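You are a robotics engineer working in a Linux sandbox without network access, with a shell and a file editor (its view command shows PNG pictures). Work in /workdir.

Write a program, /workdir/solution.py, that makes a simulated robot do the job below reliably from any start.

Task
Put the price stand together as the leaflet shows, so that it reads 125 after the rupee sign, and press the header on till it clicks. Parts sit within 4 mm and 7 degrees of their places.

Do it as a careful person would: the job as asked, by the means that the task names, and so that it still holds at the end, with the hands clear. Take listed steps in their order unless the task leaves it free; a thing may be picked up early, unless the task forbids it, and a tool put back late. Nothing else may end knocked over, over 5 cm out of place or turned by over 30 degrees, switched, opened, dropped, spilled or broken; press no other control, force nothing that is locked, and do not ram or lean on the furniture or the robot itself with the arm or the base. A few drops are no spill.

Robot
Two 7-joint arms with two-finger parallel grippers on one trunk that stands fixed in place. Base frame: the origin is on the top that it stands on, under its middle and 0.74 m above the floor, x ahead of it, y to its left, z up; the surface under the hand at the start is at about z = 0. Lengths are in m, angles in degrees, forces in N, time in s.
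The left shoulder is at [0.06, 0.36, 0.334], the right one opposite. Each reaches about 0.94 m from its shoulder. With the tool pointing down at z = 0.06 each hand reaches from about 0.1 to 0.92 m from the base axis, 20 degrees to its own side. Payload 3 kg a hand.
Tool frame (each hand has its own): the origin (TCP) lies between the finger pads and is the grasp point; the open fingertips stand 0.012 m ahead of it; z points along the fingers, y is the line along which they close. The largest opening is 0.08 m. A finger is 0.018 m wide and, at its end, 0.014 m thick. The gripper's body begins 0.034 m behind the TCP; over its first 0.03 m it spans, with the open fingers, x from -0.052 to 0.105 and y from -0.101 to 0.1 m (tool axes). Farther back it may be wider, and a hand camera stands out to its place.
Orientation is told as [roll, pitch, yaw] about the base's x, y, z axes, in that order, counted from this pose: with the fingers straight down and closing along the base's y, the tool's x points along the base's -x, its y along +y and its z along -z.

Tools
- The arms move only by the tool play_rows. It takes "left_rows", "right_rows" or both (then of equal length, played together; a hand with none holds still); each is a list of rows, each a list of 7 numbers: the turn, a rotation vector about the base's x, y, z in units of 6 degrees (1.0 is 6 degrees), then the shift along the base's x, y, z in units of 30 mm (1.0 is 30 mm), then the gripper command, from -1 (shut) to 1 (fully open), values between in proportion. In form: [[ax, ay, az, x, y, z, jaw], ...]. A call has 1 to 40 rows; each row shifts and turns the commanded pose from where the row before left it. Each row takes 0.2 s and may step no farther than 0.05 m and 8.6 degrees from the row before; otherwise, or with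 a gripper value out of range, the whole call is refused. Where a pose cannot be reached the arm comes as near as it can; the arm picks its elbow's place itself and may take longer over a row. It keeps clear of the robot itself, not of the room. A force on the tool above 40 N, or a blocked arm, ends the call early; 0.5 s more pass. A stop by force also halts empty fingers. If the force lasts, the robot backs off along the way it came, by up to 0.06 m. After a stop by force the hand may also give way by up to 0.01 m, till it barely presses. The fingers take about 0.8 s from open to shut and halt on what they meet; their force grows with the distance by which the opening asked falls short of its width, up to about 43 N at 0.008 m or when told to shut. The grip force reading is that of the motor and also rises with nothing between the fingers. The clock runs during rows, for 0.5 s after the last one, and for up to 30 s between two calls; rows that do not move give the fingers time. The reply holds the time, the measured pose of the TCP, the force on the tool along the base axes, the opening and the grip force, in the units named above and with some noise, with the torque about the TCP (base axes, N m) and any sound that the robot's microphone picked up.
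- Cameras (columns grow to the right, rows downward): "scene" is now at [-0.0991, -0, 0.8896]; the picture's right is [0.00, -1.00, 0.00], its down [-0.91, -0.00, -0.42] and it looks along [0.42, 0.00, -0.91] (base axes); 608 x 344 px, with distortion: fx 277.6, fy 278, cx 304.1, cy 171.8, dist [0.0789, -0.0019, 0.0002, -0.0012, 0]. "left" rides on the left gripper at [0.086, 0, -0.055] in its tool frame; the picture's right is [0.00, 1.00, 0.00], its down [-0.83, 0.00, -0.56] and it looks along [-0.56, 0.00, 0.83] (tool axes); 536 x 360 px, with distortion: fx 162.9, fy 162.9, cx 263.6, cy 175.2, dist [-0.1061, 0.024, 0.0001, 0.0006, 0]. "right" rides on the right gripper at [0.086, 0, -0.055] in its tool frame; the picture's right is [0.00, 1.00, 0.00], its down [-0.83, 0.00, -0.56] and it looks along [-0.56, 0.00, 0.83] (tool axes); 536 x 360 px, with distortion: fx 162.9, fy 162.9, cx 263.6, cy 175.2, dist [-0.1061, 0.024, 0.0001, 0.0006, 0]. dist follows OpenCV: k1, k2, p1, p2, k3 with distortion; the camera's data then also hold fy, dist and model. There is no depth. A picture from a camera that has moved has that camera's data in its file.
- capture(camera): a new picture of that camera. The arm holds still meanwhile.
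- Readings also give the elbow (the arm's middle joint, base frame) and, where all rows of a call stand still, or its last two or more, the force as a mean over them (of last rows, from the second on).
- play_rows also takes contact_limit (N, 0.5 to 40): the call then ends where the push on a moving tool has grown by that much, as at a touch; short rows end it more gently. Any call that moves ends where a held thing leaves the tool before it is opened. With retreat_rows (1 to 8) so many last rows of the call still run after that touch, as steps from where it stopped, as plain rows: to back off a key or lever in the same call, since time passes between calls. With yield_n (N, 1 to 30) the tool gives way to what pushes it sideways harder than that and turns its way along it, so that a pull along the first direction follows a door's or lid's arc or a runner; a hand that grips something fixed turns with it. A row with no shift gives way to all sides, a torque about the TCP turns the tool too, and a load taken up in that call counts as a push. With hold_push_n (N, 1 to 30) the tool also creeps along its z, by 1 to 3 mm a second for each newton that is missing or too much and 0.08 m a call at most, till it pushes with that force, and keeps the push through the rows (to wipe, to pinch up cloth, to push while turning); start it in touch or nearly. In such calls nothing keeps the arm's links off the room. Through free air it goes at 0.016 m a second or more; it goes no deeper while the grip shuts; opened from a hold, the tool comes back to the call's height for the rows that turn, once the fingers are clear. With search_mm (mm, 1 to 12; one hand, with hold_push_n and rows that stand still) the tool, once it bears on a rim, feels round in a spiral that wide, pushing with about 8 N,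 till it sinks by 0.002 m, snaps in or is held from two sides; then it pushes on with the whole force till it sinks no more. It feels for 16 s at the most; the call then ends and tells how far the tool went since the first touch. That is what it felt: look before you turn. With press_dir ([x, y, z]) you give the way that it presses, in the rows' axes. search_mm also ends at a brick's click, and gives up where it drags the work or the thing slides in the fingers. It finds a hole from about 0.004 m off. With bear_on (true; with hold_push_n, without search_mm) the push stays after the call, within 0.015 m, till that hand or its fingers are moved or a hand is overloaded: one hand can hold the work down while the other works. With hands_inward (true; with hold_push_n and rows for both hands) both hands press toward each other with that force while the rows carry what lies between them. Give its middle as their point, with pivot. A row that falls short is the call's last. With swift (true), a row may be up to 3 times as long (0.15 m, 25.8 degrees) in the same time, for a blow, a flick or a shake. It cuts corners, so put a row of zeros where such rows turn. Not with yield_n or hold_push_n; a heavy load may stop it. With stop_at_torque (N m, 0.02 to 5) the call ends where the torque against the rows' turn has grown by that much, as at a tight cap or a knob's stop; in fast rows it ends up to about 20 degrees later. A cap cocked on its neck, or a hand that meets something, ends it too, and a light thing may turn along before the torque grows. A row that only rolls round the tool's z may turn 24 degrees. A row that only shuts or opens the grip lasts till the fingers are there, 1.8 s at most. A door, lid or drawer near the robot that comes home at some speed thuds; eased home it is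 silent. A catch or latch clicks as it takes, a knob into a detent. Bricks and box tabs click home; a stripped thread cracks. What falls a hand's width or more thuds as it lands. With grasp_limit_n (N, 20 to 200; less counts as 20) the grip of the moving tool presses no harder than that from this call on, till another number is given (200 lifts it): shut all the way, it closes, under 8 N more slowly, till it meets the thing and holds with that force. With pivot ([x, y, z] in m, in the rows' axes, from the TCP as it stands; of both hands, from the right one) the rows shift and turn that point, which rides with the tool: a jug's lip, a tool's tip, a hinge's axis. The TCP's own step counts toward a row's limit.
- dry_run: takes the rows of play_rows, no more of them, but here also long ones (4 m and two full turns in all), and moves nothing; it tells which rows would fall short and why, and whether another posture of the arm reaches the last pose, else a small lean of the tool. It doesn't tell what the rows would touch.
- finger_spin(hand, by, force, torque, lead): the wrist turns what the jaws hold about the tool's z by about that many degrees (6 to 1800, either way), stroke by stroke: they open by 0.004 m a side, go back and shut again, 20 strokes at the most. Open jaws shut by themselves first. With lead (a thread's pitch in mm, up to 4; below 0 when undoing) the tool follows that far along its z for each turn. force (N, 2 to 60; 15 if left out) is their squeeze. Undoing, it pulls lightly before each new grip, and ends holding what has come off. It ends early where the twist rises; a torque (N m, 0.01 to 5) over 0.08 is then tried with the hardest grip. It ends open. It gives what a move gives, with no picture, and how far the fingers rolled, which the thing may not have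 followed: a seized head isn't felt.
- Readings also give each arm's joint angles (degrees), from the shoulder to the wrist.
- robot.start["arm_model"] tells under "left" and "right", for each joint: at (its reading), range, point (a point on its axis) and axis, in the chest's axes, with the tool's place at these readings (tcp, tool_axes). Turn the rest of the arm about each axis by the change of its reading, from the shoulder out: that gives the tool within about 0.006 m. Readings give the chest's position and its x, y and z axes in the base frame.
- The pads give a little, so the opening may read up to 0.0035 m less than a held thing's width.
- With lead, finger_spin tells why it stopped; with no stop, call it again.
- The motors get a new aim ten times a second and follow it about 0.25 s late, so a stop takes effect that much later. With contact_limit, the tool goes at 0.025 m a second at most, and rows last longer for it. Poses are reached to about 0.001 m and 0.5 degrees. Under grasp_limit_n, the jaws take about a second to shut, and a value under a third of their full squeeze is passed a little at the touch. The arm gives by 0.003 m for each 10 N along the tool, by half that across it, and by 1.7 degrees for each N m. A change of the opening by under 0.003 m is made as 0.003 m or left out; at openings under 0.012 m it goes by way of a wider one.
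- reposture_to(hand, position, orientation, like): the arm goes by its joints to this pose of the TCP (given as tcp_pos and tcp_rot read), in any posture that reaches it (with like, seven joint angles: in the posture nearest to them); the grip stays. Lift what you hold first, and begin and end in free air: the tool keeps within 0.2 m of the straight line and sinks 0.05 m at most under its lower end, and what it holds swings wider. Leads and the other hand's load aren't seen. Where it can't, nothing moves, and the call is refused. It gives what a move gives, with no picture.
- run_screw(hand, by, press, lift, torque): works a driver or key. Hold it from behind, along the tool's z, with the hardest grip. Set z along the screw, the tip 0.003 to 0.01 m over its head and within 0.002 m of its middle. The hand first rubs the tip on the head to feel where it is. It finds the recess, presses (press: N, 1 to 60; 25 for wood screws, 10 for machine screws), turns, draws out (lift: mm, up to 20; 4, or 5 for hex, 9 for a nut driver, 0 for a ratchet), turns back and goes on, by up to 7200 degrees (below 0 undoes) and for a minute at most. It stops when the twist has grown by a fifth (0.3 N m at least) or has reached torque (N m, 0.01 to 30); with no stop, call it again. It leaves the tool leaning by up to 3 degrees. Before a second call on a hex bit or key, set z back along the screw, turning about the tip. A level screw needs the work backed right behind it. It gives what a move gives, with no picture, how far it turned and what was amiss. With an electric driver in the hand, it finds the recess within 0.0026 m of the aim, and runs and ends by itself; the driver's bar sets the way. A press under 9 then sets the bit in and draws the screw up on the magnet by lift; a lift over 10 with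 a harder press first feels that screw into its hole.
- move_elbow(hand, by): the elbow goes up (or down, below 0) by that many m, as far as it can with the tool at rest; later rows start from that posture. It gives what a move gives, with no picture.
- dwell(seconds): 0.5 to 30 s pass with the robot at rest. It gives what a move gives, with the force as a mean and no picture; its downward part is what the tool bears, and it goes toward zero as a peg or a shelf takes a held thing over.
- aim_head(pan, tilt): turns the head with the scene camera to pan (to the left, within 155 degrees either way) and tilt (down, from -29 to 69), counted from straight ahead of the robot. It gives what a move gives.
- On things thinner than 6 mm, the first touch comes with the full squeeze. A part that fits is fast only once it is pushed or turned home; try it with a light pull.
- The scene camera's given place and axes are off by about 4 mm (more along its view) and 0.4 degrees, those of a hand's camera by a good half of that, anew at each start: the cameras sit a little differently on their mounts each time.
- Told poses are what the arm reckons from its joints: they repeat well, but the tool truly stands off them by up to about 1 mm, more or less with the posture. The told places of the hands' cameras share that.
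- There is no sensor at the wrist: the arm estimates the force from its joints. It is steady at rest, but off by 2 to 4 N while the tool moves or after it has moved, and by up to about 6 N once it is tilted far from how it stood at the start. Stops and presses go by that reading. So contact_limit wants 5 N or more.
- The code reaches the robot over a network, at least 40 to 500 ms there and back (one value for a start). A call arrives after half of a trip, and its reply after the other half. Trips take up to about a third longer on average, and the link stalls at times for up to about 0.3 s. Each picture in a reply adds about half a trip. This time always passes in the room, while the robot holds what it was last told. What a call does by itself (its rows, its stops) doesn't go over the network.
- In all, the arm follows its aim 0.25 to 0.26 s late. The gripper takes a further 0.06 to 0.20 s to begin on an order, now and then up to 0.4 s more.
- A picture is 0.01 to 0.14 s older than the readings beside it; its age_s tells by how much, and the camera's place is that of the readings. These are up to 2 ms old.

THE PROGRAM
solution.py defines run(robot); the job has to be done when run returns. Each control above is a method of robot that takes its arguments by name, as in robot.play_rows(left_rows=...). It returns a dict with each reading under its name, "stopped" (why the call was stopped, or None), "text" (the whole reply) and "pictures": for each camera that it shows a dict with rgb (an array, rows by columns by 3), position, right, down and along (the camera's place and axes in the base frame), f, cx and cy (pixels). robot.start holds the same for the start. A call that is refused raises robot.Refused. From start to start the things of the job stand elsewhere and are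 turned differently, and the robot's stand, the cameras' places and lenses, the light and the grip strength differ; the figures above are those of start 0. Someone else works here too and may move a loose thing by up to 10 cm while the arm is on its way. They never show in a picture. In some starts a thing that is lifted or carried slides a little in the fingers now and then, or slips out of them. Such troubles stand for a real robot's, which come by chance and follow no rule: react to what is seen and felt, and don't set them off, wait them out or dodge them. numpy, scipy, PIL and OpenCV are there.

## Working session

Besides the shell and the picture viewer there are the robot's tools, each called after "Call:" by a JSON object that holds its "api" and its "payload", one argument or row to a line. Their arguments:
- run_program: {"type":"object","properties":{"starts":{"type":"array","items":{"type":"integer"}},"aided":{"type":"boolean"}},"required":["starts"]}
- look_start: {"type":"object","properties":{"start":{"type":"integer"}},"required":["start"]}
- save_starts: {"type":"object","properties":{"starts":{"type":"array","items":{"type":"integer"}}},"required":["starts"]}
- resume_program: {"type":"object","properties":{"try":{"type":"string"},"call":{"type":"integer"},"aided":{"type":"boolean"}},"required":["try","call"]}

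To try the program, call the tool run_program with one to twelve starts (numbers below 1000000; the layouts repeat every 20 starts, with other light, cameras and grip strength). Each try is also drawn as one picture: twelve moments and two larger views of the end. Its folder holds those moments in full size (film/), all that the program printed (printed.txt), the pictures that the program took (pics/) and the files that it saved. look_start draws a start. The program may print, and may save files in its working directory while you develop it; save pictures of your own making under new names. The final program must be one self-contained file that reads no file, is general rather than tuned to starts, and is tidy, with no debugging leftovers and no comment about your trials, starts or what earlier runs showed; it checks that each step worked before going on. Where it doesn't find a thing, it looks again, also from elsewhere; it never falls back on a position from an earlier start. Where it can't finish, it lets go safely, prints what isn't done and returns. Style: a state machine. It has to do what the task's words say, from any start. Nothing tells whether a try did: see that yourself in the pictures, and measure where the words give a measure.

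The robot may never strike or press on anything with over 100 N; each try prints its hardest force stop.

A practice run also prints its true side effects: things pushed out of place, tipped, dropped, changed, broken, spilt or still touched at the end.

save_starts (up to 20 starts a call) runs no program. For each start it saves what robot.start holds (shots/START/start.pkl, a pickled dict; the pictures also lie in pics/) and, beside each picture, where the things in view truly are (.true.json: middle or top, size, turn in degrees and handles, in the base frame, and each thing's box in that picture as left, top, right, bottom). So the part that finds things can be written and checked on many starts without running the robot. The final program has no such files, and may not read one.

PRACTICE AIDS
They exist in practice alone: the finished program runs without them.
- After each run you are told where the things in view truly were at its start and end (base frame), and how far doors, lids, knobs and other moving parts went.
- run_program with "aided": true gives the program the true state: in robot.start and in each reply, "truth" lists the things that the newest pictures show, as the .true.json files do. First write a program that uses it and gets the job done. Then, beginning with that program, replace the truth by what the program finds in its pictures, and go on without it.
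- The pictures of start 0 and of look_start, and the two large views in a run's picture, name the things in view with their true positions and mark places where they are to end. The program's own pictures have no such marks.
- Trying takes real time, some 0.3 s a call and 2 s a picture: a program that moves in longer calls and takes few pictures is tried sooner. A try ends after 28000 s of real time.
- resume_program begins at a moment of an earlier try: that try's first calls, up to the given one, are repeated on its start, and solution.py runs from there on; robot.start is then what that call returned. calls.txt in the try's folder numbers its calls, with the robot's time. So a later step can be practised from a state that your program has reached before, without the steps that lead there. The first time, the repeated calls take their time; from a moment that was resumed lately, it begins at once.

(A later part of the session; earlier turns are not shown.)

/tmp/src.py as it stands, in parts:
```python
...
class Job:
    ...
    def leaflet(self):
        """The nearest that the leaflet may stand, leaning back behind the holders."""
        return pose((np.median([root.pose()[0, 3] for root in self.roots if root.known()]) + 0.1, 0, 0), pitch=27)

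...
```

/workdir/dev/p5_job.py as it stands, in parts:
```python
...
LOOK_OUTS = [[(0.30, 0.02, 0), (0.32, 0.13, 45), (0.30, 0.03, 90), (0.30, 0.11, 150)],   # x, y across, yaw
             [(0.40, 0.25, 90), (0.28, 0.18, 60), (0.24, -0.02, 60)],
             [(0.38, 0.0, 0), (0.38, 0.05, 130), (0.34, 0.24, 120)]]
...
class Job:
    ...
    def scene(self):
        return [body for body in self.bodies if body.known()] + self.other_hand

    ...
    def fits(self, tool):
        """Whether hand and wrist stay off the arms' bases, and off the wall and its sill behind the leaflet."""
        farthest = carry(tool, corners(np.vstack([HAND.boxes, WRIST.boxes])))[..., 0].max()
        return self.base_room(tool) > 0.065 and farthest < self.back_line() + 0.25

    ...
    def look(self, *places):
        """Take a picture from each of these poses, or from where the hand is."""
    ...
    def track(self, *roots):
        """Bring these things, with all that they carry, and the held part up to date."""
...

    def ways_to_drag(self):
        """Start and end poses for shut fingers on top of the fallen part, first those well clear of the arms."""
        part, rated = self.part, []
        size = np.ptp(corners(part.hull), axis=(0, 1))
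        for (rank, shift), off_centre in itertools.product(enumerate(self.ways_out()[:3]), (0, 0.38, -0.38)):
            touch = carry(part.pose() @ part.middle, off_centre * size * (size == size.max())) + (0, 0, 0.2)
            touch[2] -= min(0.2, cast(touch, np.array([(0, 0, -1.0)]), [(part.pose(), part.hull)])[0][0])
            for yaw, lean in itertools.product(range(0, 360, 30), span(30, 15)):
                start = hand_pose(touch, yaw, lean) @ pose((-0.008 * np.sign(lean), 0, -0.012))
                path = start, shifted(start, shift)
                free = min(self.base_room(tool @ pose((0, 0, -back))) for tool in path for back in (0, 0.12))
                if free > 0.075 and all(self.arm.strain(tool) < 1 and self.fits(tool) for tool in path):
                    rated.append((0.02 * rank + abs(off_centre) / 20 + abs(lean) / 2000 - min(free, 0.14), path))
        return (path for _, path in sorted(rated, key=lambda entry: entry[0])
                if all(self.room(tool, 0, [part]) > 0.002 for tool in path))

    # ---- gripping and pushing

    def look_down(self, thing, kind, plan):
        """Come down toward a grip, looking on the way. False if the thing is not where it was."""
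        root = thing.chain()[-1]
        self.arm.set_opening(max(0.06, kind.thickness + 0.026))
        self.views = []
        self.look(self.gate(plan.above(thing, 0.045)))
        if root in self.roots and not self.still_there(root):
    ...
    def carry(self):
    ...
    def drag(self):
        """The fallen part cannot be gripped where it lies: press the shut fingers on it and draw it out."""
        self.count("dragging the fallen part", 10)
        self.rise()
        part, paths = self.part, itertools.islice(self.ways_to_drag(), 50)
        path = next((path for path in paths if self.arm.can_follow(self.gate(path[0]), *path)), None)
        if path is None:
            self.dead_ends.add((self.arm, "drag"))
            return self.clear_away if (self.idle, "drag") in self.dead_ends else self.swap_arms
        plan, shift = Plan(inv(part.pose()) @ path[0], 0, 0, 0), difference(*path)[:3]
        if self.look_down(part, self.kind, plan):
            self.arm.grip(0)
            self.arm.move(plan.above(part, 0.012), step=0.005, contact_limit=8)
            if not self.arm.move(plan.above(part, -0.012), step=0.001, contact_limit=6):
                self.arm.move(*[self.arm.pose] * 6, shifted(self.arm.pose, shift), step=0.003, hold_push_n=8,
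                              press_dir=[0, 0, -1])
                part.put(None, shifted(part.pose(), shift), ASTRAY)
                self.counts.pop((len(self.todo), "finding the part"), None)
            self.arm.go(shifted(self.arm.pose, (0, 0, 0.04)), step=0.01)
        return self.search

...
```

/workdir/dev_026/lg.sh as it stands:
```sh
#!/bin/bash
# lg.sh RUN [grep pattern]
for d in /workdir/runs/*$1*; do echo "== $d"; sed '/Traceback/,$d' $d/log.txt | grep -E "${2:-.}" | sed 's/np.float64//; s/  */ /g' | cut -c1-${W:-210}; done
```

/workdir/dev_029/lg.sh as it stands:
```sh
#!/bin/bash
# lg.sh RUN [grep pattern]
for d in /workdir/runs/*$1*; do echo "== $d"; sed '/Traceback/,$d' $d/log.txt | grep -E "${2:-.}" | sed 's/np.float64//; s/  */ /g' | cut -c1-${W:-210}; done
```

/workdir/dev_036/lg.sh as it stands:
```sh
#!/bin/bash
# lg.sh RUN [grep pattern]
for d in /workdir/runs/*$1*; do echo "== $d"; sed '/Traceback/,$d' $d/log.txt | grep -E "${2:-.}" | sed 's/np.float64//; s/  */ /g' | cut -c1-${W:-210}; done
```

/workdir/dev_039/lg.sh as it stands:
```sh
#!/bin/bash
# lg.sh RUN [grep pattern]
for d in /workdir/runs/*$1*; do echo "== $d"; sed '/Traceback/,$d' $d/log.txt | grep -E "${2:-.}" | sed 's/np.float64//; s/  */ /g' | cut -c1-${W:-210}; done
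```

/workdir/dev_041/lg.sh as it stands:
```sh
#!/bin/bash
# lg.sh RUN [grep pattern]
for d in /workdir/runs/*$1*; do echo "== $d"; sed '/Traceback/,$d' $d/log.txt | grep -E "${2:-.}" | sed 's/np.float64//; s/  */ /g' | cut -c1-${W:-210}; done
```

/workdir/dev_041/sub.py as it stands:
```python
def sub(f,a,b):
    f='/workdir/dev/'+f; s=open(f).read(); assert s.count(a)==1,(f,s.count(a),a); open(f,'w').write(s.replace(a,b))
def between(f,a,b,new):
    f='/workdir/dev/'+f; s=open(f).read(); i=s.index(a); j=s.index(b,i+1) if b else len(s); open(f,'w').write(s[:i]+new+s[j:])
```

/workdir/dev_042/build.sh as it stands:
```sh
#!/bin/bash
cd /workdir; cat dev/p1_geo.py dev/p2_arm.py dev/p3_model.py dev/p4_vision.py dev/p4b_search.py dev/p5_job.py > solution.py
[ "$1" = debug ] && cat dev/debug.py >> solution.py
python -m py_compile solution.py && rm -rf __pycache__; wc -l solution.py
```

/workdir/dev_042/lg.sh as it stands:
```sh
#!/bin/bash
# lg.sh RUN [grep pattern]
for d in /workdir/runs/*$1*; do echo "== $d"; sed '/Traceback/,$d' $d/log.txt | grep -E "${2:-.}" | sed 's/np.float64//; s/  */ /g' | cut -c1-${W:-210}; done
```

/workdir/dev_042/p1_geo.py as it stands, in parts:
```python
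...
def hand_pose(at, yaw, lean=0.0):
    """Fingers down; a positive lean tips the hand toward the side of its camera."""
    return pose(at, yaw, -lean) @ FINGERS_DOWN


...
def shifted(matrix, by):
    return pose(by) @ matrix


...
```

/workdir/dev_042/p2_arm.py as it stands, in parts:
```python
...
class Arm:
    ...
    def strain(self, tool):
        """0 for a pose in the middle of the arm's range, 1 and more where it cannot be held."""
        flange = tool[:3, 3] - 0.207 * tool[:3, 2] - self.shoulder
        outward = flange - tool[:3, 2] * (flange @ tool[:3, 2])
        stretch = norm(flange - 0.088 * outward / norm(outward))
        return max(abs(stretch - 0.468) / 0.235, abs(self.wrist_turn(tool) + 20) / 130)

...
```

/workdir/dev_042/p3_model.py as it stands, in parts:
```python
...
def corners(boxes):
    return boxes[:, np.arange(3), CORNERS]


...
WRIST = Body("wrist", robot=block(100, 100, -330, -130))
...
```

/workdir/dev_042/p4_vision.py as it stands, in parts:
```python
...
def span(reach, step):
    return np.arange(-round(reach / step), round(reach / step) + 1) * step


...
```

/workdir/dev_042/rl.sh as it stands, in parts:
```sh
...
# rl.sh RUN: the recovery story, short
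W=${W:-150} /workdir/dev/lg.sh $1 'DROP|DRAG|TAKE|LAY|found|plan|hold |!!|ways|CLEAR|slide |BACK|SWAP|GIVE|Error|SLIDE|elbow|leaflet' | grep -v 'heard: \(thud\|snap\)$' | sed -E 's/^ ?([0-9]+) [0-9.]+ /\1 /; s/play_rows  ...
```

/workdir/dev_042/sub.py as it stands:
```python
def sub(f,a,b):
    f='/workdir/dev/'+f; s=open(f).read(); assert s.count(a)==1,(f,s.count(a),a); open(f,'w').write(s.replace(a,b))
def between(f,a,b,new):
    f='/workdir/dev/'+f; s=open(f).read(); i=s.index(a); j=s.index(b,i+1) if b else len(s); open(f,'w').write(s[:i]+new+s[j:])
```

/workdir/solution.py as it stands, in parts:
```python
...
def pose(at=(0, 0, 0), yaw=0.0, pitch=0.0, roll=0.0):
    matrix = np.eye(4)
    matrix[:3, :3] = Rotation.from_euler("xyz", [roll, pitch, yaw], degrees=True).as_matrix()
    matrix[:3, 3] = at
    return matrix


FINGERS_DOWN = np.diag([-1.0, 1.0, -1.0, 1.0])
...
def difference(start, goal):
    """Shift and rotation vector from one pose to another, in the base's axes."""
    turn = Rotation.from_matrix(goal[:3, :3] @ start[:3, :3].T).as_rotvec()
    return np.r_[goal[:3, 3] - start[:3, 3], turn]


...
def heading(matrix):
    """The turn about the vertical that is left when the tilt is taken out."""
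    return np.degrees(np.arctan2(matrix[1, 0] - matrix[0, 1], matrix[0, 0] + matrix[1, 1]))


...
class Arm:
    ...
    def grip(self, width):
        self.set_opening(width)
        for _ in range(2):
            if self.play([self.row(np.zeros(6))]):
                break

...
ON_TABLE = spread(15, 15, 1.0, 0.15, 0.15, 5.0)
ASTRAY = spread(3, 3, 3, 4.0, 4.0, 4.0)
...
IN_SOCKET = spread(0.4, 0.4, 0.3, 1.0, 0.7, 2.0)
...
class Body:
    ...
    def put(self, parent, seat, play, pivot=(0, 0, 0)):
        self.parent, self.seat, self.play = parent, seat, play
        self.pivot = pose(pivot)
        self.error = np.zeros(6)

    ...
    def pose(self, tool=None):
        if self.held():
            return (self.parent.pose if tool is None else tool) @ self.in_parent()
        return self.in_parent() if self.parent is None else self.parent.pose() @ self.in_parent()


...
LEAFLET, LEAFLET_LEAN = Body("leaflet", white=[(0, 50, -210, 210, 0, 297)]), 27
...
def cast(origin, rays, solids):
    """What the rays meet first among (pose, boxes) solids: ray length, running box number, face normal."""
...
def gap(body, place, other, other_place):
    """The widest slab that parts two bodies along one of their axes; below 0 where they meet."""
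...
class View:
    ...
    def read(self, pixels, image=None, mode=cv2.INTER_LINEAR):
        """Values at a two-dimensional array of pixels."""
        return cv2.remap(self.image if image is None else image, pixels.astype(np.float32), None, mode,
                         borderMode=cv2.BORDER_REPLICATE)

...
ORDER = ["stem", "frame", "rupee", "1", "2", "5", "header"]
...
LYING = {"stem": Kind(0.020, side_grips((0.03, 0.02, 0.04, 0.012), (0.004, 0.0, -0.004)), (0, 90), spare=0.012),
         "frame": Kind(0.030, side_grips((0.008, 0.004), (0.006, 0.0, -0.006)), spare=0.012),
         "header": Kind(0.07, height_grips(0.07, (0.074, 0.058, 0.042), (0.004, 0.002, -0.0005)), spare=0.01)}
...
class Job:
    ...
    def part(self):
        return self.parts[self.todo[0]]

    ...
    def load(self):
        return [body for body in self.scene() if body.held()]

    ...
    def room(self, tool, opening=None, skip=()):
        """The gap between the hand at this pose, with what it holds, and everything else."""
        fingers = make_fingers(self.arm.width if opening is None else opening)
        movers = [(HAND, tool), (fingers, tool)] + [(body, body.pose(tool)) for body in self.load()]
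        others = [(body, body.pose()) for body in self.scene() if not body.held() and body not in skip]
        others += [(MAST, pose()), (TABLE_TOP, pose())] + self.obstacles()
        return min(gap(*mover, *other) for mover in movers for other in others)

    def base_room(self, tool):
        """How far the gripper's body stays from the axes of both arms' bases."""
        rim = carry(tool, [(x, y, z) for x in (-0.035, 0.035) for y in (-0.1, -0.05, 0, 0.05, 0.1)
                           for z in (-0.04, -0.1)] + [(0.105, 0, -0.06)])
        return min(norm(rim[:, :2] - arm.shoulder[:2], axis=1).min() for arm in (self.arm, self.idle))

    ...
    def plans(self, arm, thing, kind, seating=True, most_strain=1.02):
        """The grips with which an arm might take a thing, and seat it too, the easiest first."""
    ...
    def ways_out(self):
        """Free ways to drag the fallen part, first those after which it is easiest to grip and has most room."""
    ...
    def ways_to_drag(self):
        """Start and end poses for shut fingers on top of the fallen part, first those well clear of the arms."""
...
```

View /tmp/a.png

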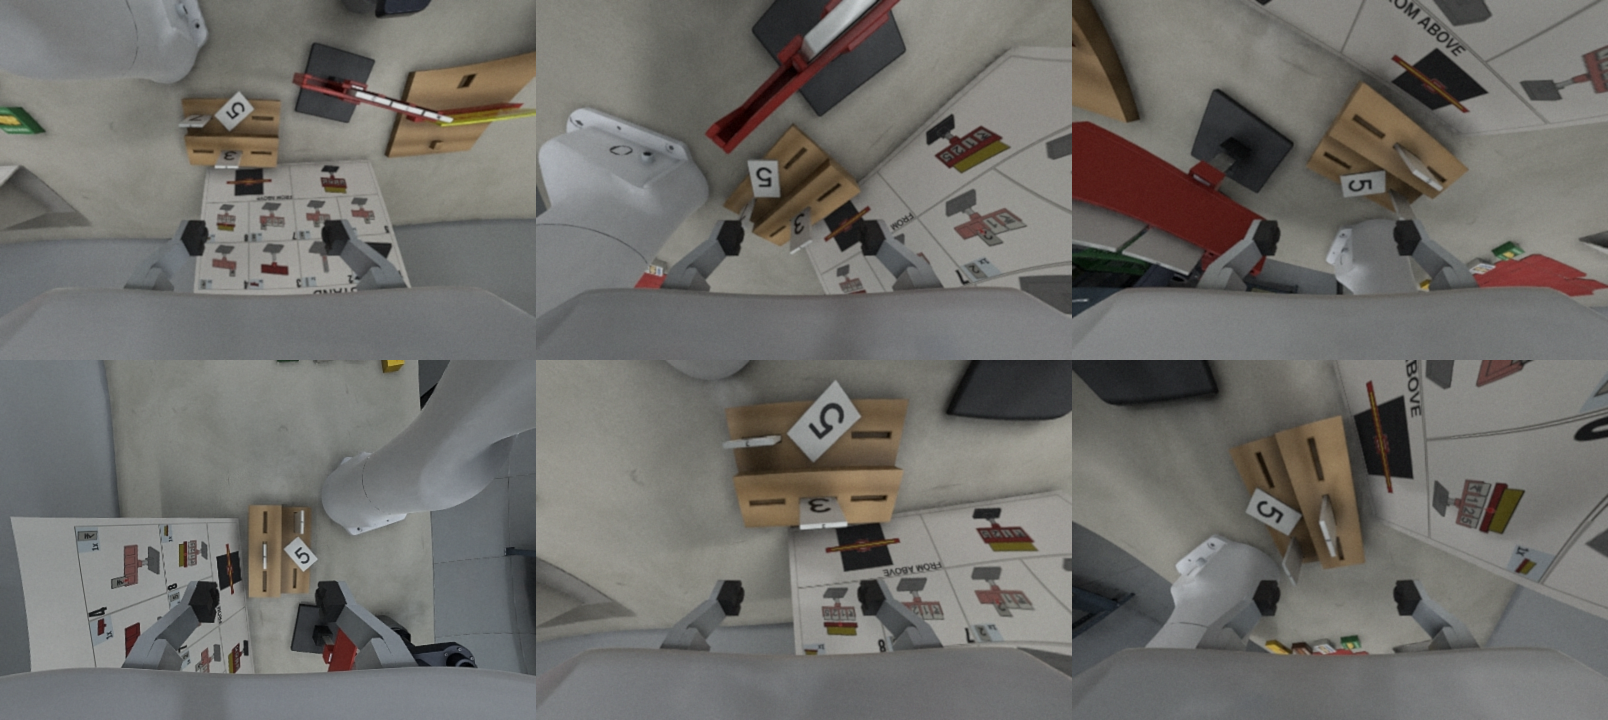

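```bash
cd /workdir && cat dev/p1_geo.py | sed -n 20,99p; cat dev/drop2.py; sed -n 1,80p dev/p4_vision.py
```

```text
# ---------------------------------------------------------------- poses (4 x 4 matrices)

def pose(at=(0, 0, 0), yaw=0.0, pitch=0.0, roll=0.0):
    matrix = np.eye(4)
    matrix[:3, :3] = Rotation.from_euler("xyz", [roll, pitch, yaw], degrees=True).as_matrix()
    matrix[:3, 3] = at
    return matrix


FINGERS_DOWN = np.diag([-1.0, 1.0, -1.0, 1.0])


def hand_pose(at, yaw, lean=0.0):
    """Fingers down; a positive lean tips the hand toward the side of its camera."""
    return pose(at, yaw, -lean) @ FINGERS_DOWN


def nudge(change):
    """The pose for a shift and a rotation vector."""
    matrix = np.eye(4)
    matrix[:3, :3] = cv2.Rodrigues(np.asarray(change[3:], float))[0]
    matrix[:3, 3] = change[:3]
    return matrix


def shifted(matrix, by):
    return pose(by) @ matrix


def raised(matrix, height):
    """The same pose, at this height at least."""
    return shifted(matrix, (0, 0, max(0.0, height - matrix[2, 3])))


def difference(start, goal):
    """Shift and rotation vector from one pose to another, in the base's axes."""
    turn = Rotation.from_matrix(goal[:3, :3] @ start[:3, :3].T).as_rotvec()
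    return np.r_[goal[:3, 3] - start[:3, 3], turn]


def distance(start, goal):
    return norm(goal[:3, 3] - start[:3, 3])


def unlikeness(start, goal, lever=0.05):
    """The distance between two poses, with their turn counted at the end of a lever."""
    return norm(difference(start, goal) * (1, 1, 1, lever, lever, lever))


def advanced(matrix, change):
    result = nudge(np.r_[0, 0, 0, change[3:]]) @ matrix
    result[:3, 3] = matrix[:3, 3] + change[:3]
    return result


def carry(matrix, points):
    return np.asarray(points) @ matrix[:3, :3].T + matrix[:3, 3]


def heading(matrix):
    """The turn about the vertical that is left when the tilt is taken out."""
    return np.degrees(np.arctan2(matrix[1, 0] - matrix[0, 1], matrix[0, 0] + matrix[1, 1]))


def tilt(tool):
    """How far the fingers are from pointing down."""
    return np.degrees(np.arccos(np.clip(-tool[2, 2], -1, 1)))


def wrap(angle, period=360.0):
    return (angle + period / 2) % period - period / 2


def spread(x, y, z, roll, pitch, yaw):
    """Standard deviations of a pose, given in millimetres and degrees."""
    return np.array([x * MM, y * MM, z * MM, roll * DEG, pitch * DEG, yaw * DEG])



# dev: let parts go on the first lift, to practise the recovery
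_carry=Job.carry
def _dropping(j):
    if not hasattr(j,'_todrop'):
        j._rng=np.random.default_rng(int(abs(j.robot.start['pictures']['left']['rgb'].sum())))
        j._todrop=[n if n!='tile' else str(j._rng.choice(list(POCKETS))) for n in _DROP]
    if j.todo[0] in j._todrop:
        j._todrop.remove(j.todo[0]); r=j._rng
        j.arm.go(shifted(j.arm.pose,(r.uniform(0,.008),r.uniform(-.003,.003),r.uniform(.05,.16))))
        j.arm.laden=False; j.arm.grip(0.08); j.robot.log('DROP',j.todo[0]); raise Slipped()
    return _carry(j)
_dropping.__name__='carry'; Job.carry=_dropping
# ---------------------------------------------------------------- seeing

VIEW_SPREAD = spread(0.2, 0.2, 0.2, 0.04, 0.04, 0.04)     # of the told pose, between nearby views
BLEED = 0.22        # pixels by which a bright thing seems to reach into a dark one
CLEAR_ROWS = 0.77   # below this share of a picture the gripper's body fills it


def ramp(values, low, high):
    return np.clip((values - low) / (high - low), 0, 1)


def balanced(rgb):
    """The picture in units of the bright, nearly grey table top."""
    image = cv2.GaussianBlur(rgb.astype(np.float32), (0, 0), 0.6) + 3
    pixels = image[:int(0.6 * len(image)):3, ::3].reshape(-1, 3)
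    tint = np.log(pixels / pixels.mean(1, keepdims=True))
    grey = np.zeros(3)
    for width in (0.25, 0.15, 0.1):
        miss = norm(tint - grey, axis=1)
        plain = pixels[miss <= max(width, np.percentile(miss, 10))]
        white = np.median(plain[plain.sum(1) >= np.median(plain.sum(1))], axis=0)
        grey = np.log(white / white.mean())
    return image / white


class View:
    """A picture of a hand camera, with the pose that the hand had."""

    def __init__(self, arm, picture):
        self.arm, self.fingers = arm, make_fingers(arm.width)
        self.told_tool = camera_pose(picture) @ inv(arm.told_mount)
        self.error = np.zeros(6)
        self.mount_before = arm.mount_error, arm.mount_doubt
        self.focal = np.array([picture["f"], picture.get("fy", picture["f"])])
        self.centre = np.array([picture["cx"], picture["cy"]])
        self.lens = picture.get("dist", np.zeros(5))
        self.image = balanced(picture["rgb"])
        red, green, blue = np.log(self.image).transpose(2, 0, 1)
        warm, reddish = ramp(red - blue, 0.18, 0.3), ramp(red - green, 0.35, 0.5)
        yellowish = ramp(green - blue, 0.42, 0.55) * (1 - reddish)
        self.masks = {"red": warm * reddish, "yellow": warm * yellowish,
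                      "wood": warm * (1 - reddish) * (1 - yellowish),
                      "dark": ramp(-green, 0.3, 0.6) * ramp(blue - red, -0.12, 0.0),
                      "white": ramp(green, -1.0, -0.7) * (1 - warm)}

    def tool(self):
        return self.told_tool @ nudge(self.error)

    def camera(self):
        return self.tool() @ self.arm.told_mount @ nudge(self.arm.mount_error)

    def project(self, points):
        local = carry(inv(self.camera()), points)
        depth = np.maximum(local[..., 2], 1e-4)
        x, y = local[..., 0] / depth, local[..., 1] / depth
        square = np.minimum(x * x + y * y, 4.0)
        k1, k2, p1, p2, k3 = self.lens
        swell = 1 + square * (k1 + square * (k2 + square * k3))
        return self.centre + self.focal * np.stack([x * swell + 2 * p1 * x * y + p2 * (square + 2 * x * x),
                                                    y * swell + 2 * p2 * x * y + p1 * (square + 2 * y * y)], -1)

    def shows(self, pixels):
        rows, columns = self.image.shape[:2]
        return ((pixels > 6) & (pixels < (columns - 7, CLEAR_ROWS * rows))).all(-1)

    def read(self, pixels, image=None, mode=cv2.INTER_LINEAR):
        """Values at a two-dimensional array of pixels."""
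        return cv2.remap(self.image if image is None else image, pixels.astype(np.float32), None, mode,
                         borderMode=cv2.BORDER_REPLICATE)

    def solids(self, scene):
        return [(body.pose(self.tool()), body.boxes) for body in scene] + [(self.tool(), self.fingers.boxes)]

    def unhidden(self, points, scene):
        """Which of the points the camera has in plain view."""
        eye = self.camera()[:3, 3]
        rays = points.reshape(-1, 3) - eye
        short = (1 - cast(eye, rays, self.solids(scene))[0]) * norm(rays, axis=1)
        return self.shows(self.project(points)) & (short < 0.001).reshape(points.shape[:-1])
```

```bash
cd /workdir && cp solution.py /workdir/dev_042/solution_final.py && cat > dev/exp358.py <<'EOF'

def setup358(robot):
    j=Job(robot)
    j.foot.put(None,pose((0.163,-0.038,0),-14),ON_TABLE); j.board.put(None,pose((0.23,0.233,0),2),ON_TABLE); j.rack.put(None,pose((0.243,-0.245,0),-5.5),ON_TABLE)
    for tile,n in zip(j.tiles,['5','rupee','7','2','3','1']): tile.name=n; j.parts[n]=tile
    for n in ORDER[:5]: j.parts[n].put(j.kinds[n].carrier,j.kinds[n].seat,IN_SOCKET)
    j.todo=['5','header']; p=j.part
    p.put(None,pose((0.198,-0.262,0.0195),-56,90)@inv(p.middle),ASTRAY,p.middle[:3,3])
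    j.leaflet=[(LEAFLET,pose((0.431,-0.125,0.133),-1)@inv(pose((0.0965,0,0.133)))@pose(pitch=27))]
    return j
EOF
cat > /tmp/o358.py <<'EOF'
import pickle,time
src=''.join(open(f'/workdir/dev/{f}.py').read() for f in('p1_geo','p2_arm','p3_model','p4_vision','p4b_search','p5_job','exp358'))
exec(src); np.set_printoptions(precision=3,suppress=True,linewidth=200)
class R:
    start=pickle.load(open('/workdir/shots/0/start.pkl','rb')); Refused=KeyError
    def dry_run(s,**k): return dict(text='every row is in reach')
j=setup358(R())
print(j.leaflet[0][1][:3,3], gap(j.part,j.part.pose(),j.rack,j.rack.pose()), gap(j.part,j.part.pose(),j.parts['7'],j.parts['7'].pose()))
for k in range(2):
    print(j.arm.side,'side',[(p.cost,p.grip[:3,3]) for p in itertools.islice(j.plans(j.arm,j.part,LYING['5']),3)])
    print('ways',[(s*1e3).round() for s in j.ways_out()])
    W=list(j.ways_to_drag()); print(len(W))
    for a,b in W[:30]: print((a[:3,3]*1e3).round(),round(heading(a@FINGERS_DOWN)),round(np.degrees(np.arcsin(-a[2,0]))),(difference(a,b)[:2]*1e3).round(),'room %.3f base %.3f'%(j.room(a,0,[j.part]),j.base_room(a)))
    j.arm,j.idle=j.idle,j.arm
EOF
python /tmp/o358.py; ls runs/031_start140; sed -n 1,60p runs/031_start140/printed.txt | cut -c1-220
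```

```text
[ 0.335 -0.123  0.   ] 0.00029999999999999125 -0.013900000000000006
left side [(np.float64(6.4129418141883985), array([-0.013,  0.   ,  0.012]))]
ways [array([-41.,  29.,   0.]), array([ 3., 27.,  0.]), array([-73.,  52.,   0.]), array([-37.,  82.,   0.]), array([-21.,  45.,   0.]), array([ 1., 14.,  0.]), array([ 5., 50.,  0.]), array([-6., 13.,  0.]), array([ 9., 90.,  0.]), array([ 8., 11.,  0.]), array([-11.,  25.,   0.]), array([ -9., -90.,   0.]), array([-50.,   5.,   0.]), array([-22.,  16.,   0.]), array([-27.,   3.,   0.]), array([-14.,   1.,   0.]), array([-11.,   8.,   0.]), array([ -5., -50.,   0.]), array([-25., -11.,   0.]), array([ -3., -27.,   0.]), array([ -1., -14.,   0.]), array([-13.,  -6.,   0.]), array([ -8., -11.,   0.]), array([-16., -22.,   0.]), array([  6., -13.,   0.])]
0
right side []
ways [array([-73.,  52.,   0.]), array([-37.,  82.,   0.]), array([-21.,  45.,   0.]), array([-41.,  29.,   0.]), array([ 5., 50.,  0.]), array([-11.,  25.,   0.]), array([ 9., 90.,  0.]), array([-22.,  16.,   0.]), array([ -9., -90.,   0.]), array([ 3., 27.,  0.]), array([-50.,   5.,   0.]), array([-27.,   3.,   0.]), array([-6., 13.,  0.]), array([-11.,   8.,   0.]), array([ 1., 14.,  0.]), array([-14.,   1.,   0.]), array([ 8., 11.,  0.]), array([ -5., -50.,   0.]), array([-25., -11.,   0.]), array([ -3., -27.,   0.]), array([ -1., -14.,   0.]), array([-13.,  -6.,   0.]), array([ -8., -11.,   0.]), array([-16., -22.,   0.]), array([  6., -13.,   0.])]
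0
calls.txt
dry.pkl
film
film.png
pics
printed.txt
solution.py
```

```bash
cd /workdir && sed -i 's/pose((0.243,-0.245,0),-5.5)/pose((0.244,-0.273,0),-5.5)/' dev/exp358.py && python /tmp/o358.py | cut -c1-260; tail -45 runs/031_start140/solution.py | cut -c1-200
```

```text
[ 0.335 -0.123  0.   ] 0.00029999999999999125 0.008626937609163814
left side [(np.float64(3.8897239607582925), array([-0.011,  0.   ,  0.012])), (np.float64(4.189723960758292), array([-0.013,  0.   ,  0.012])), (np.float64(5.9668459687373865), array([-0.013,  0.   ,  0.022]))]
ways [array([ 8., 11.,  0.]), array([13.,  6.,  0.]), array([11., -8.,  0.]), array([-41.,  29.,   0.]), array([ 3., 27.,  0.]), array([-73.,  52.,   0.]), array([ 1., 14.,  0.]), array([-21.,  45.,   0.]), array([-6., 13.,  0.]), array([-37.,  82.,   0.]), ar
0
right side []
ways [array([-73.,  52.,   0.]), array([ 8., 11.,  0.]), array([13.,  6.,  0.]), array([-21.,  45.,   0.]), array([-41.,  29.,   0.]), array([-37.,  82.,   0.]), array([ 5., 50.,  0.]), array([-11.,  25.,   0.]), array([-22.,  16.,   0.]), array([ 3., 27.,  0.
0
            self.lay_back()
        elif self.load():
            self.put_back()
        self.rise()

    def finish(self):
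        """Read the stand from the front, and leave it with the hands clear."""
        self.rise()
        scores = self.signs_on([self.parts[name] for name in POCKETS])
        if scores is not None:
            print("The stand reads:", " ".join(list(SIGNS)[row.argmax()] if row.max() > 0.5 else "?" for row in scores))


def run(robot):
    job = Job(robot)
    state, failed = job.begin, False
    while state:
        try:
            state = state()
        except (Slipped, Bumped, Trouble, robot.Refused) as trouble:
            if failed or not job.todo:
                return
            if isinstance(trouble, Slipped):
                state = job.lost
            elif isinstance(trouble, Bumped):
                state = job.back_off
            else:
                print(f"Not done: {', '.join(job.todo)} ({trouble})")
                state, failed = job.give_up, True

def run(robot):
    j=Job(robot); j.arm,j.idle=j.idle,j.arm
    j.begin(); a=j.arm; out=[]
    a.go(hand_pose((0.33,0.12,0.30),90))
    for at in ((0.17,0.285,0.03),(0.20,0.33,0.03),(0.15,0.20,0.02),(0.29,0.345,0.04)):
        for yaw in range(0,360,30):
            for lean,roll in [(l,0) for l in (-45,-30,-15,0,15,30,45)]+[(0,-30),(0,30)]:
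                T=pose(at,yaw,-lean,roll)@FINGERS_DOWN
                if a.strain(T)>1.0: continue
                ab=T@pose((0,0,-0.05)); g=raised(ab,0.3); g[0,3]=max(g[0,3],0.32)
                rows=a.rows_through([g,ab,T],0.05,15.0)
                try: t=robot.dry_run(right_rows=rows)['text']
                except robot.Refused as e: t='REF '+str(e)
                out.append((at,yaw,lean,roll,len(rows),len(a.rows_through([g],0.05,15.)),t))
    import pickle; pickle.dump(out,open('dry.pkl','wb'))
```

```bash
cd /workdir && cat > /tmp/o358b.py <<'EOF'
exec(open('/tmp/o358.py').read().split('for k in range(2)')[0])
part=j.part; size=np.ptp(corners(part.hull),axis=(0,1))
for k in range(2):
  out=[]
  for oc in (0,0.38,-0.38):
    touch=carry(part.pose()@part.middle,oc*size*(size==size.max()))+(0,0,0.0024)
    for yaw,lean,roll in itertools.product(range(0,360,15),span(60,15),(0,-20,20,-35,35)):
        T=pose(touch,yaw,-lean,roll)@FINGERS_DOWN@pose((-0.008*np.sign(lean),0,-0.012))
        if j.arm.strain(T)>1 or not j.fits(T): continue
        free=min(j.base_room(T@pose((0,0,-b))) for b in (0,0.12))
        if free<0.075: continue
        T2=shifted(T,(0,0,0.008))
        r=j.room(T2,0,[part]); w=min(gap(WRIST,T,b,b.pose()) for b in j.scene()); w=min(w,gap(WRIST,T,*j.leaflet[0]))
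        if r>0.002: out.append((round(free,3),round(r,3),round(w,3),oc,yaw,lean,roll,round(j.arm.strain(T),2)))
  print(j.arm.side,len(out))
  for o in sorted(out,reverse=True)[:14]: print(*o)
  print('no roll'); 
  for o in [o for o in sorted(out,reverse=True) if o[6]==0][:12]: print(*o)
  j.arm,j.idle=j.idle,j.arm
EOF
python /tmp/o358b.py
```

```text
[ 0.335 -0.123  0.   ] 0.00029999999999999125 0.008626937609163814
left 39
0.141 0.003 0.048 0 210 15 0 0.4
0.139 0.003 0.048 -0.38 210 15 0 0.39
0.138 0.002 -0.01 -0.38 225 0 35 0.28
0.137 0.007 -0.002 -0.38 225 0 20 0.28
0.132 0.004 -0.005 0 225 0 35 0.29
0.131 0.006 0.018 -0.38 240 0 20 0.16
0.13 0.004 -0.012 -0.38 240 15 35 0.12
0.12 0.007 0.033 0 0 -15 -20 0.77
0.119 0.004 0.029 0 240 0 35 0.17
0.119 0.003 0.029 0 240 0 20 0.21
0.116 0.004 -0.0 0 240 15 35 0.13
0.113 0.002 -0.024 0 0 0 -35 0.75
0.107 0.004 0.041 0.38 240 0 35 0.24
0.105 0.007 0.022 0 0 0 -20 0.75
no roll
0.141 0.003 0.048 0 210 15 0 0.4
0.139 0.003 0.048 -0.38 210 15 0 0.39
0.088 0.003 -0.014 -0.38 285 30 0 0.18
0.087 0.003 0.048 -0.38 30 -15 0 0.99
0.08 0.003 0.048 0 30 -15 0 0.98
0.079 0.012 0.05 -0.38 315 0 0 0.41
right 0
no roll
```

```bash
cd /workdir && cat > /tmp/o358c.py <<'EOF'
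exec(open('/tmp/o358.py').read().split('for k in range(2)')[0])
part=j.part; size=np.ptp(corners(part.hull),axis=(0,1))
out=[]
P=part.pose()@part.middle
for a,b in itertools.product((0,0.38,-0.38),(0,0.3,-0.3)):
    touch=carry(P,(0,b*size[1],a*size[2]))+(0,0,0.0024)
    for yaw,lean,roll in itertools.product(range(0,360,15),span(45,15),(0,-15,15,-30,30)):
        T=hand_pose(touch,yaw,lean)@pose(roll=roll)
        T=T@pose((-0.008*np.sign(lean),-0.012*np.sign(round(-T[2,1],3)),-0.012))
        if j.arm.strain(T)>1 or not j.fits(T): continue
        free=min(j.base_room(T@pose((0,0,-b))) for b in (0,0.12))
        if free<0.075: continue
        r=j.room(T,0,[part]); w=min(gap(WRIST,T,b,b.pose()) for b in j.scene()); w=min(w,gap(WRIST,T,*j.leaflet[0]))
        if r>0.002: out.append((round(free,3),round(r,3),round(w,3),a,b,yaw,lean,roll,round(j.arm.strain(T),2)))
print(j.arm.side,len(out))
for o in sorted(out,reverse=True)[:40]: print(*o)
EOF
python /tmp/o358c.py
```

```text
[ 0.335 -0.123  0.   ] 0.00029999999999999125 0.008626937609163814
left 84
0.137 0.003 -0.01 -0.38 0 225 0 -30 0.28
0.132 0.003 0.004 0 0 225 0 -30 0.29
0.131 0.003 0.018 0 0.3 240 0 -30 0.18
0.131 0.003 -0.012 -0.38 0 240 15 -30 0.14
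0.128 0.003 0.004 -0.38 -0.3 255 30 0 0.04
0.127 0.003 -0.01 0 0.3 240 15 -30 0.15
0.124 0.004 0.021 -0.38 -0.3 225 0 -15 0.28
0.124 0.003 0.003 -0.38 -0.3 225 0 -30 0.27
0.12 0.003 -0.0 -0.38 -0.3 240 15 -30 0.13
0.119 0.004 0.03 -0.38 -0.3 240 0 -15 0.2
0.119 0.003 0.029 0 0 240 0 -30 0.18
0.119 0.003 0.009 0 -0.3 225 0 -30 0.28
0.119 0.002 0.046 0 -0.3 225 0 -15 0.28
0.118 0.004 0.03 -0.38 0.3 0 -15 15 0.77
0.117 0.003 0.001 -0.38 0.3 255 15 -30 0.03
0.117 0.003 -0.0 0 0 240 15 -30 0.14
0.115 0.004 0.046 0 0 0 -15 15 0.77
0.114 0.004 0.042 0 0.3 0 0 15 0.74
0.114 0.002 -0.022 -0.38 0.3 0 0 30 0.75
0.112 0.003 0.02 -0.38 -0.3 255 15 0 0.15
0.108 0.003 0.011 0 -0.3 240 15 -30 0.13
0.108 0.003 0.011 -0.38 0 255 15 -30 0.04
0.107 0.003 0.041 0 -0.3 240 0 -30 0.2
0.107 0.003 0.004 0 0 0 0 30 0.75
0.106 0.003 0.022 -0.38 0.3 345 0 30 0.63
0.105 0.004 0.031 -0.38 0 0 -15 15 0.78
0.105 0.003 0.051 -0.38 -0.3 255 0 0 0.3
0.105 0.003 0.048 0 0.3 255 0 -30 0.22
0.105 0.003 0.02 -0.38 -0.3 255 15 -15 0.1
0.104 0.004 0.021 -0.38 0.3 0 0 15 0.75
0.103 0.004 0.051 -0.38 -0.3 255 0 -15 0.23
0.103 0.004 0.049 0 0 0 0 15 0.75
0.102 0.004 -0.013 -0.38 -0.3 270 30 0 0.07
0.1 0.003 0.018 0 0.3 255 15 -30 0.11
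0.099 0.003 0.02 -0.38 -0.3 255 15 -30 0.06
0.098 0.004 0.046 -0.38 0.3 345 -15 15 0.65
0.097 0.003 0.03 -0.38 0.3 225 -15 -15 0.31
0.096 0.003 0.054 0 0.3 15 0 15 0.86
0.095 0.003 0.058 0 0 255 0 -30 0.25
0.095 0.002 0.053 0.38 -0.3 240 0 -30 0.3
```

```bash
cd /workdir && cat > /tmp/e3.py <<'EOF'
exec(open('/workdir/dev/sub.py').read())
f='p5_job.py'
between(f,'    def ways_to_drag(self):','    # ---- gripping and pushing','''    def touches(self):
        """Poses in which the shut fingers stand on the fallen part, each with its cost."""
        part = self.part
        size = np.ptp(corners(part.hull), axis=(0, 1))
        across, along = np.diag(size)[np.argsort(size)[1:]]
        for ahead, aside in itertools.product((0, 0.38, -0.38), (0, 0.3, -0.3)):
            over = carry(part.pose() @ part.middle, ahead * along + aside * across) + (0, 0, 0.2)
            drop = cast(over, np.array([(0, 0, -1.0)]), [(part.pose(), part.hull)])[0][0]
            for yaw, lean in itertools.product(range(0, 360, 15), span(30, 15)) if np.isfinite(drop) else ():
                tool = hand_pose(over - (0, 0, drop), yaw, lean) @ pose((-0.008 * np.sign(lean), 0, -0.012))
                yield tool, (abs(ahead) + abs(aside)) / 20 + abs(lean) / 2000

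    def ways_to_drag(self):
        """Start and end poses for a drag of the fallen part, first those well clear of the arms."""
        def free(tool):
            return min(self.base_room(tool @ pose((0, 0, -back))) for back in (0, 0.12))

        def usable(tool):
            return (free(tool) > 0.075 and self.arm.strain(tool) < 1 and self.fits(tool)
                    and self.room(tool, 0, [self.part]) > 0.002)

        starts = [(tool, cost) for tool, cost in self.touches() if usable(tool)]
        rated = [(0.02 * rank + cost - min(free(start), free(shifted(start, shift)), 0.14), start, shift)
                 for (rank, shift), (start, cost) in itertools.product(enumerate(self.ways_out()[:8]), starts)]
        return ((start, shifted(start, shift)) for _, start, shift in sorted(rated, key=lambda entry: entry[0])
                if all(usable(shifted(start, share * shift)) for share in (1, 0.5)))

''')
sub(f,'itertools.islice(self.ways_to_drag(), 50)','itertools.islice(self.ways_to_drag(), 80)')
EOF
python /tmp/e3.py && time python /tmp/o358.py | cut -c1-160 | head -24
cat > dev/res358.py <<'EOF'

_run2=_run
def _resumed(robot):
    st=dict(robot.start); st['pictures']={s:robot.capture(camera=s)['pictures'][s] for s in('left','right')}
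    st['arm_model']={'left':{'point':[None,[0.06,0.36,0]]},'right':{'point':[None,[0.06,-0.36,0]]}}; st.setdefault('chest position',[0,0,0.334])
    robot.start=st
    j=setup358(robot); j.idle.parked=True; j.leaflet=[]; j.arranged_for=j.foot.pose(); j.slid[j.rack]=np.array([0.032,-0.011,0])
    j.part.put(None,pose((0.21,-0.21,0.1)),ASTRAY)
    def begin():
        j.views=[]; j.look(*[hand_pose((x,0.03-y,0.32),-yaw) for x,y,yaw in LOOK_OUTS[0]]); j.track(j.foot,j.rack); j.track(j.board); j.arranged_for=j.foot.pose()
        return j.search
    j.begin=begin
    global Job
    J=Job; Job=lambda r:j
    _run2(robot)
_run=_resumed
EOF
dev/build.sh debug; cat dev/exp358.py dev/res358.py >> solution.py; sed -n 305,329p runs/043_start358/calls.txt | tr '\n' ';'
```

```text
[ 0.335 -0.123  0.   ] 0.00029999999999999125 0.008626937609163814
left side [(np.float64(3.8897239607582925), array([-0.011,  0.   ,  0.012])), (np.float64(4.189723960758292), array([-0.013,  0.   ,  0.012])), (np.float64(5.96
ways [array([ 8., 11.,  0.]), array([13.,  6.,  0.]), array([11., -8.,  0.]), array([-41.,  29.,   0.]), array([ 3., 27.,  0.]), array([-73.,  52.,   0.]), arra
31
[ 209. -255.   34.] -45 0 [ 8. 11.] room 0.003 base 0.080
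[ 210. -255.   36.] 135 -30 [ 8. 11.] room 0.003 base 0.081
[ 210. -255.   36.] -45 30 [ 8. 11.] room 0.004 base 0.081
[ 194. -233.   34.] -30 0 [ 8. 11.] room 0.005 base 0.079
[ 191. -229.   36.] -45 -15 [ 8. 11.] room 0.005 base 0.085
[ 183. -240.   34.] -45 0 [13.  6.] room 0.005 base 0.079
[ 190. -230.   36.] -30 -15 [ 8. 11.] room 0.005 base 0.081
[ 192. -229.   36.] -60 -15 [ 8. 11.] room 0.005 base 0.080
[ 198. -235.   36.] -30 15 [ 8. 11.] room 0.004 base 0.077
[ 194. -233.   34.] -60 0 [13.  6.] room 0.003 base 0.080
[ 194. -233.   34.] -30 0 [13.  6.] room 0.005 base 0.079
[ 191. -229.   36.] -45 -15 [13.  6.] room 0.005 base 0.085
[ 192. -229.   36.] -60 -15 [13.  6.] room 0.005 base 0.080
[ 183. -240.   34.] -45 0 [11. -8.] room 0.005 base 0.079
[ 194. -233.   34.] -45 0 [11. -8.] room 0.003 base 0.090
[ 194. -233.   34.] -60 0 [11. -8.] room 0.003 base 0.080
[ 172. -247.   34.] -105 0 [ 3. 27.] room 0.003 base 0.105
[ 171. -252.   36.] -105 15 [ 3. 27.] room 0.003 base 0.112
[ 194. -233.   34.] -30 0 [-41.  29.] room 0.005 base 0.079
[ 209. -255.   34.] -45 0 [ 3. 27.] room 0.003 base 0.080
1993 solution.py
305 505.2 s capture;306 507.4 s play_rows;307 509.7 s play_rows;308 511.0 s play_rows;309 512.7 s play_rows;310 513.1 s dry_run;311 513.5 s dry_run;312 513.9 s dry_run;313 514.3 s dry_run;314 514.7 s dry_run;315 518.4 s play_rows;316 518.8 s capture;317 520.8 s play_rows;318 521.2 s capture;319 523.9 s play_rows;320 524.3 s capture;321 527.0 s play_rows;322 527.4 s capture;323 530.1 s play_rows;324 530.5 s capture;325 533.3 s play_rows;326 533.7 s capture;327 535.8 s play_rows;328 544.8 s dry_run;329 545.6 s dry_run;
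real	0m21.123s
user	0m21.141s
sys	0m0.084s
```

Call:
{"api": "resume_program", "payload": {
  "try": "043_start358",
  "call": 327,
  "aided": true
}}

```text
start 358: the program ran to its end; ended at 1233 s after 403 calls; force stops 1, the hardest at 40 N; side effects: none; picture: runs/044_start358/film.png
truly, at the start (base frame, m): price stand foot middle [0.163, -0.038, 0.023], turned 76.0 degrees; square stem middle [0.162, 0.231, 0.049], turned -88.0 degrees; price frame middle [0.295, 0.236, 0.057], turned -88.0 degrees; rupee sign tile middle [0.177, -0.258, 0.043], turned -95.0 degrees; figure one tile middle [0.241, -0.328, 0.065], turned -95.0 degrees; figure two tile middle [0.252, -0.201, 0.065], turned -95.0 degrees; figure five tile middle [0.183, -0.195, 0.043], turned -95.0 degrees; offer header middle [0.22, 0.233, 0.053], turned -88.0 degrees; price stand leaflet middle [0.431, -0.125, 0.133], turned -91.0 degrees; figure three tile middle [0.247, -0.265, 0.065], turned -95.0 degrees; tile holder middle [0.212, -0.262, 0.02], turned -95.0 degrees; figure seven tile middle [0.171, -0.322, 0.043], turned -95.0 degrees
truly, at the end (base frame, m): price stand foot middle [0.204, -0.048, 0.023], turned 111.0 degrees; square stem middle [0.204, -0.049, 0.057], turned -68.0 degrees; price frame middle [0.204, -0.049, 0.118], turned -68.0 degrees; rupee sign tile middle [0.176, 0.018, 0.142], turned -68.0 degrees; figure one tile middle [0.195, -0.026, 0.142], turned -67.0 degrees; figure two tile middle [0.213, -0.07, 0.142], turned -67.0 degrees; figure five tile middle [0.232, -0.115, 0.142], turned -67.0 degrees; offer header middle [0.204, -0.048, 0.192], turned -68.0 degrees; rakhi packet middle [-0.085, -0.725, 0.009], turned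 -87.0 degrees
The header has clicked
Done: the stand reads rupee 1 2 5
```

```bash
cd /workdir && W=190 dev/lg.sh 044 'DRAG|TAKE|LAY|found|plan|hold |!!|ways|CLEAR|slide |BACK|SWAP|GIVE|Error|SLIDE|elbow|leaflet|SEARCH|PICK|INSERT|CHECK' | grep -v 'heard: \(thud\|snap\)$' | sed -E 's/^ ?([0-9]+) [0-9.]+ /\1 /; s/play_rows //; s/[]['"'"']//g' | head -90; grep -m3 track runs/044_start358/log.txt | cut -c1-250
```

```text
== /workdir/runs/044_start358
10 SEARCH 5 l 
28 leaflet (array(-2., -3., 0.), 1)
28 found q0.97  196.4 -237.2 19.  tilt 90 up1 truth (0.198, -0.237, 0.02, 90)
28 DRAG 5 l 
49 ways -72, 53, -89, 9, -40, 29, -20, 45
60 SWAP_ARMS 5 l 
75 DRAG 5 r 
75 ways -72, 53, -89, 9, -40, 29, -20, 45
75 CLEAR_AWAY 5 r 
76 plan r 3 c4.0  0. -8. 66. y90 l-32 0>0
90 slide tile holder  -0. -16. 0. True  32. -27. 0.
90 SEARCH 5 r 
91 SWAP_ARMS 5 r 
106 SEARCH 5 l 
124 leaflet (array(3., 5., 0.), 1)
124 found q0.97  197.2 -249.6 19.3 tilt 90 up1 truth (0.198, -0.251, 0.02, 90)
127 plan l 5 None
127 DRAG 5 l 
132 ways -71, 55, -89, 12, -39, 30, -18, 46
147 !! {hold_push_n: 8, press_dir: 0, 0, -1} STOP stopped in row 16 (left hand): the force on the tool passed its limit at 40 N (the readings are from after the stop); 
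148 SEARCH 5 l 
167 leaflet (array(-2., -3., 0.), 1)
167 found q0.95  190.2 -232.7 19.2 tilt 90 up1 truth (0.191, -0.233, 0.02, 90)
169 plan l 5 None
169 DRAG 5 l 
206 ways -71, 55, -89, 12, -39, 30, -21, 16
218 SEARCH 5 l 
237 leaflet (array(-7., -3., 0.), 1)
237 found q0.95  164.1 -218.7 14.4 tilt 78 up1 truth (0.166, -0.219, 0.014, 79)
237 DRAG 5 l 
237 ways -89, 12, -71, 55, -39, 30, -49, 6
249 SEARCH 5 l 
269 !! move_elbow {hand: left, by: 0.3} left hand out of reach, approached as far as the arm can: row 1
269 elbow l 0.27 0.26 0.57 0.15 0.23 0.62
269 leaflet (array(-2., -3., 0.), 1)
269 found q0.95  152. -224.9 12.2 tilt 80 up1 truth (0.154, -0.225, 0.012, 81)
269 DRAG 5 l 
269 ways -71, 55, -39, 30, -33, 83, -18, 46
281 SEARCH 5 l 
294 !! {} left hand out of reach, approached as far as the arm can: row 7 (row 7: the arm would meet the robots body; short by 0.017 m and 6.0 degrees)
300 leaflet (array(-7., 6., 0.), -3)
300 found q0.88  91.8 -183.8 2.3 tilt 90 up1 truth (0.093, -0.185, 0.003, 90)
301 plan l 5 c1.1 -14. 0. 22. y0 l90 0>0
301 TAKE_UP 5 l 
311 hold True -0.6 0.9 -3.7 0.1 -0. -0.  w42.8
318 TAKE_OVER 5 r 
319 plan r 5 c2.1  0. 0. 66. y90 l-8 0>0
329 hold True -0.1 -0.1 -0. 0. -0.2 -0.1 w4.2
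333 !! move_elbow {hand: left, by: 0.3} left hand out of reach, approached as far as the arm can: row 1
333 elbow l -0. 0.59 0.56 -0.05 0.43 0.63
348 INSERT 5 r h=56.7 F=-0.6 -0.5 1.4 w=4.2 D  0.7 -0.9 -1.1 mount -1.68 1.71 7. -0.04 0.11 0.13
352 CHECK 5 r h=39.0 F= 0.5 -0.6 -1.2 w=21.3 
358 plan r header c0.4  0. 0. 50. y90 l0 0>0
358 PICK header r 
381 INSERT header r h=27.7 F=-0.5 -0.1 1.2 w=4.0 D  0.4 -0.9 -0.3 mount -1.85 1.54 6.87 -0.07 0.13 0.11
385 !! {contact_limit: 25} STOP heard: snap | stopped in row 13 (right hand): touch
387 CHECK header r h=40.0 F= 0.2 0. -1.6 w=19.9 
399 !! move_elbow {hand: right, by: 0.3} right hand out of reach, approached as far as the arm can: row 1
399 elbow r -0.18 -0.42 0.55 -0.04 -0.5 0.61
 10  553.1   track True 4 foot s0.91  T[-0.2  1.  -0. ]/-0.4/t0 ; tile h s0.90  T[-0.2  0.9 -1.1]/-0.2/t0 ; 5 s0.08  T[ 12.  27. 115.]/-36.0/t90 ; frame s0.94 [-0.  -0.2  0.1 -1.3  0.1 -0.2] T[0.  0.5 0.4]/-0.4/t2
 10  553.1   track True 4 parts  s0.98  T[-0.3  1.3 -8.3]/0.4/t0 ; 5 s0.09  T[ 12.  27. 115.]/-36.0/t90
 28  580.0   track True 6 foot s0.97  T[-0.3  1.1 -0.1]/-0.4/t0 ; frame s0.92 [-0.3 -0.5  0.2 -1.5 -0.1  0.2] T[0.  0.5 0.5]/-0.2/t2
```

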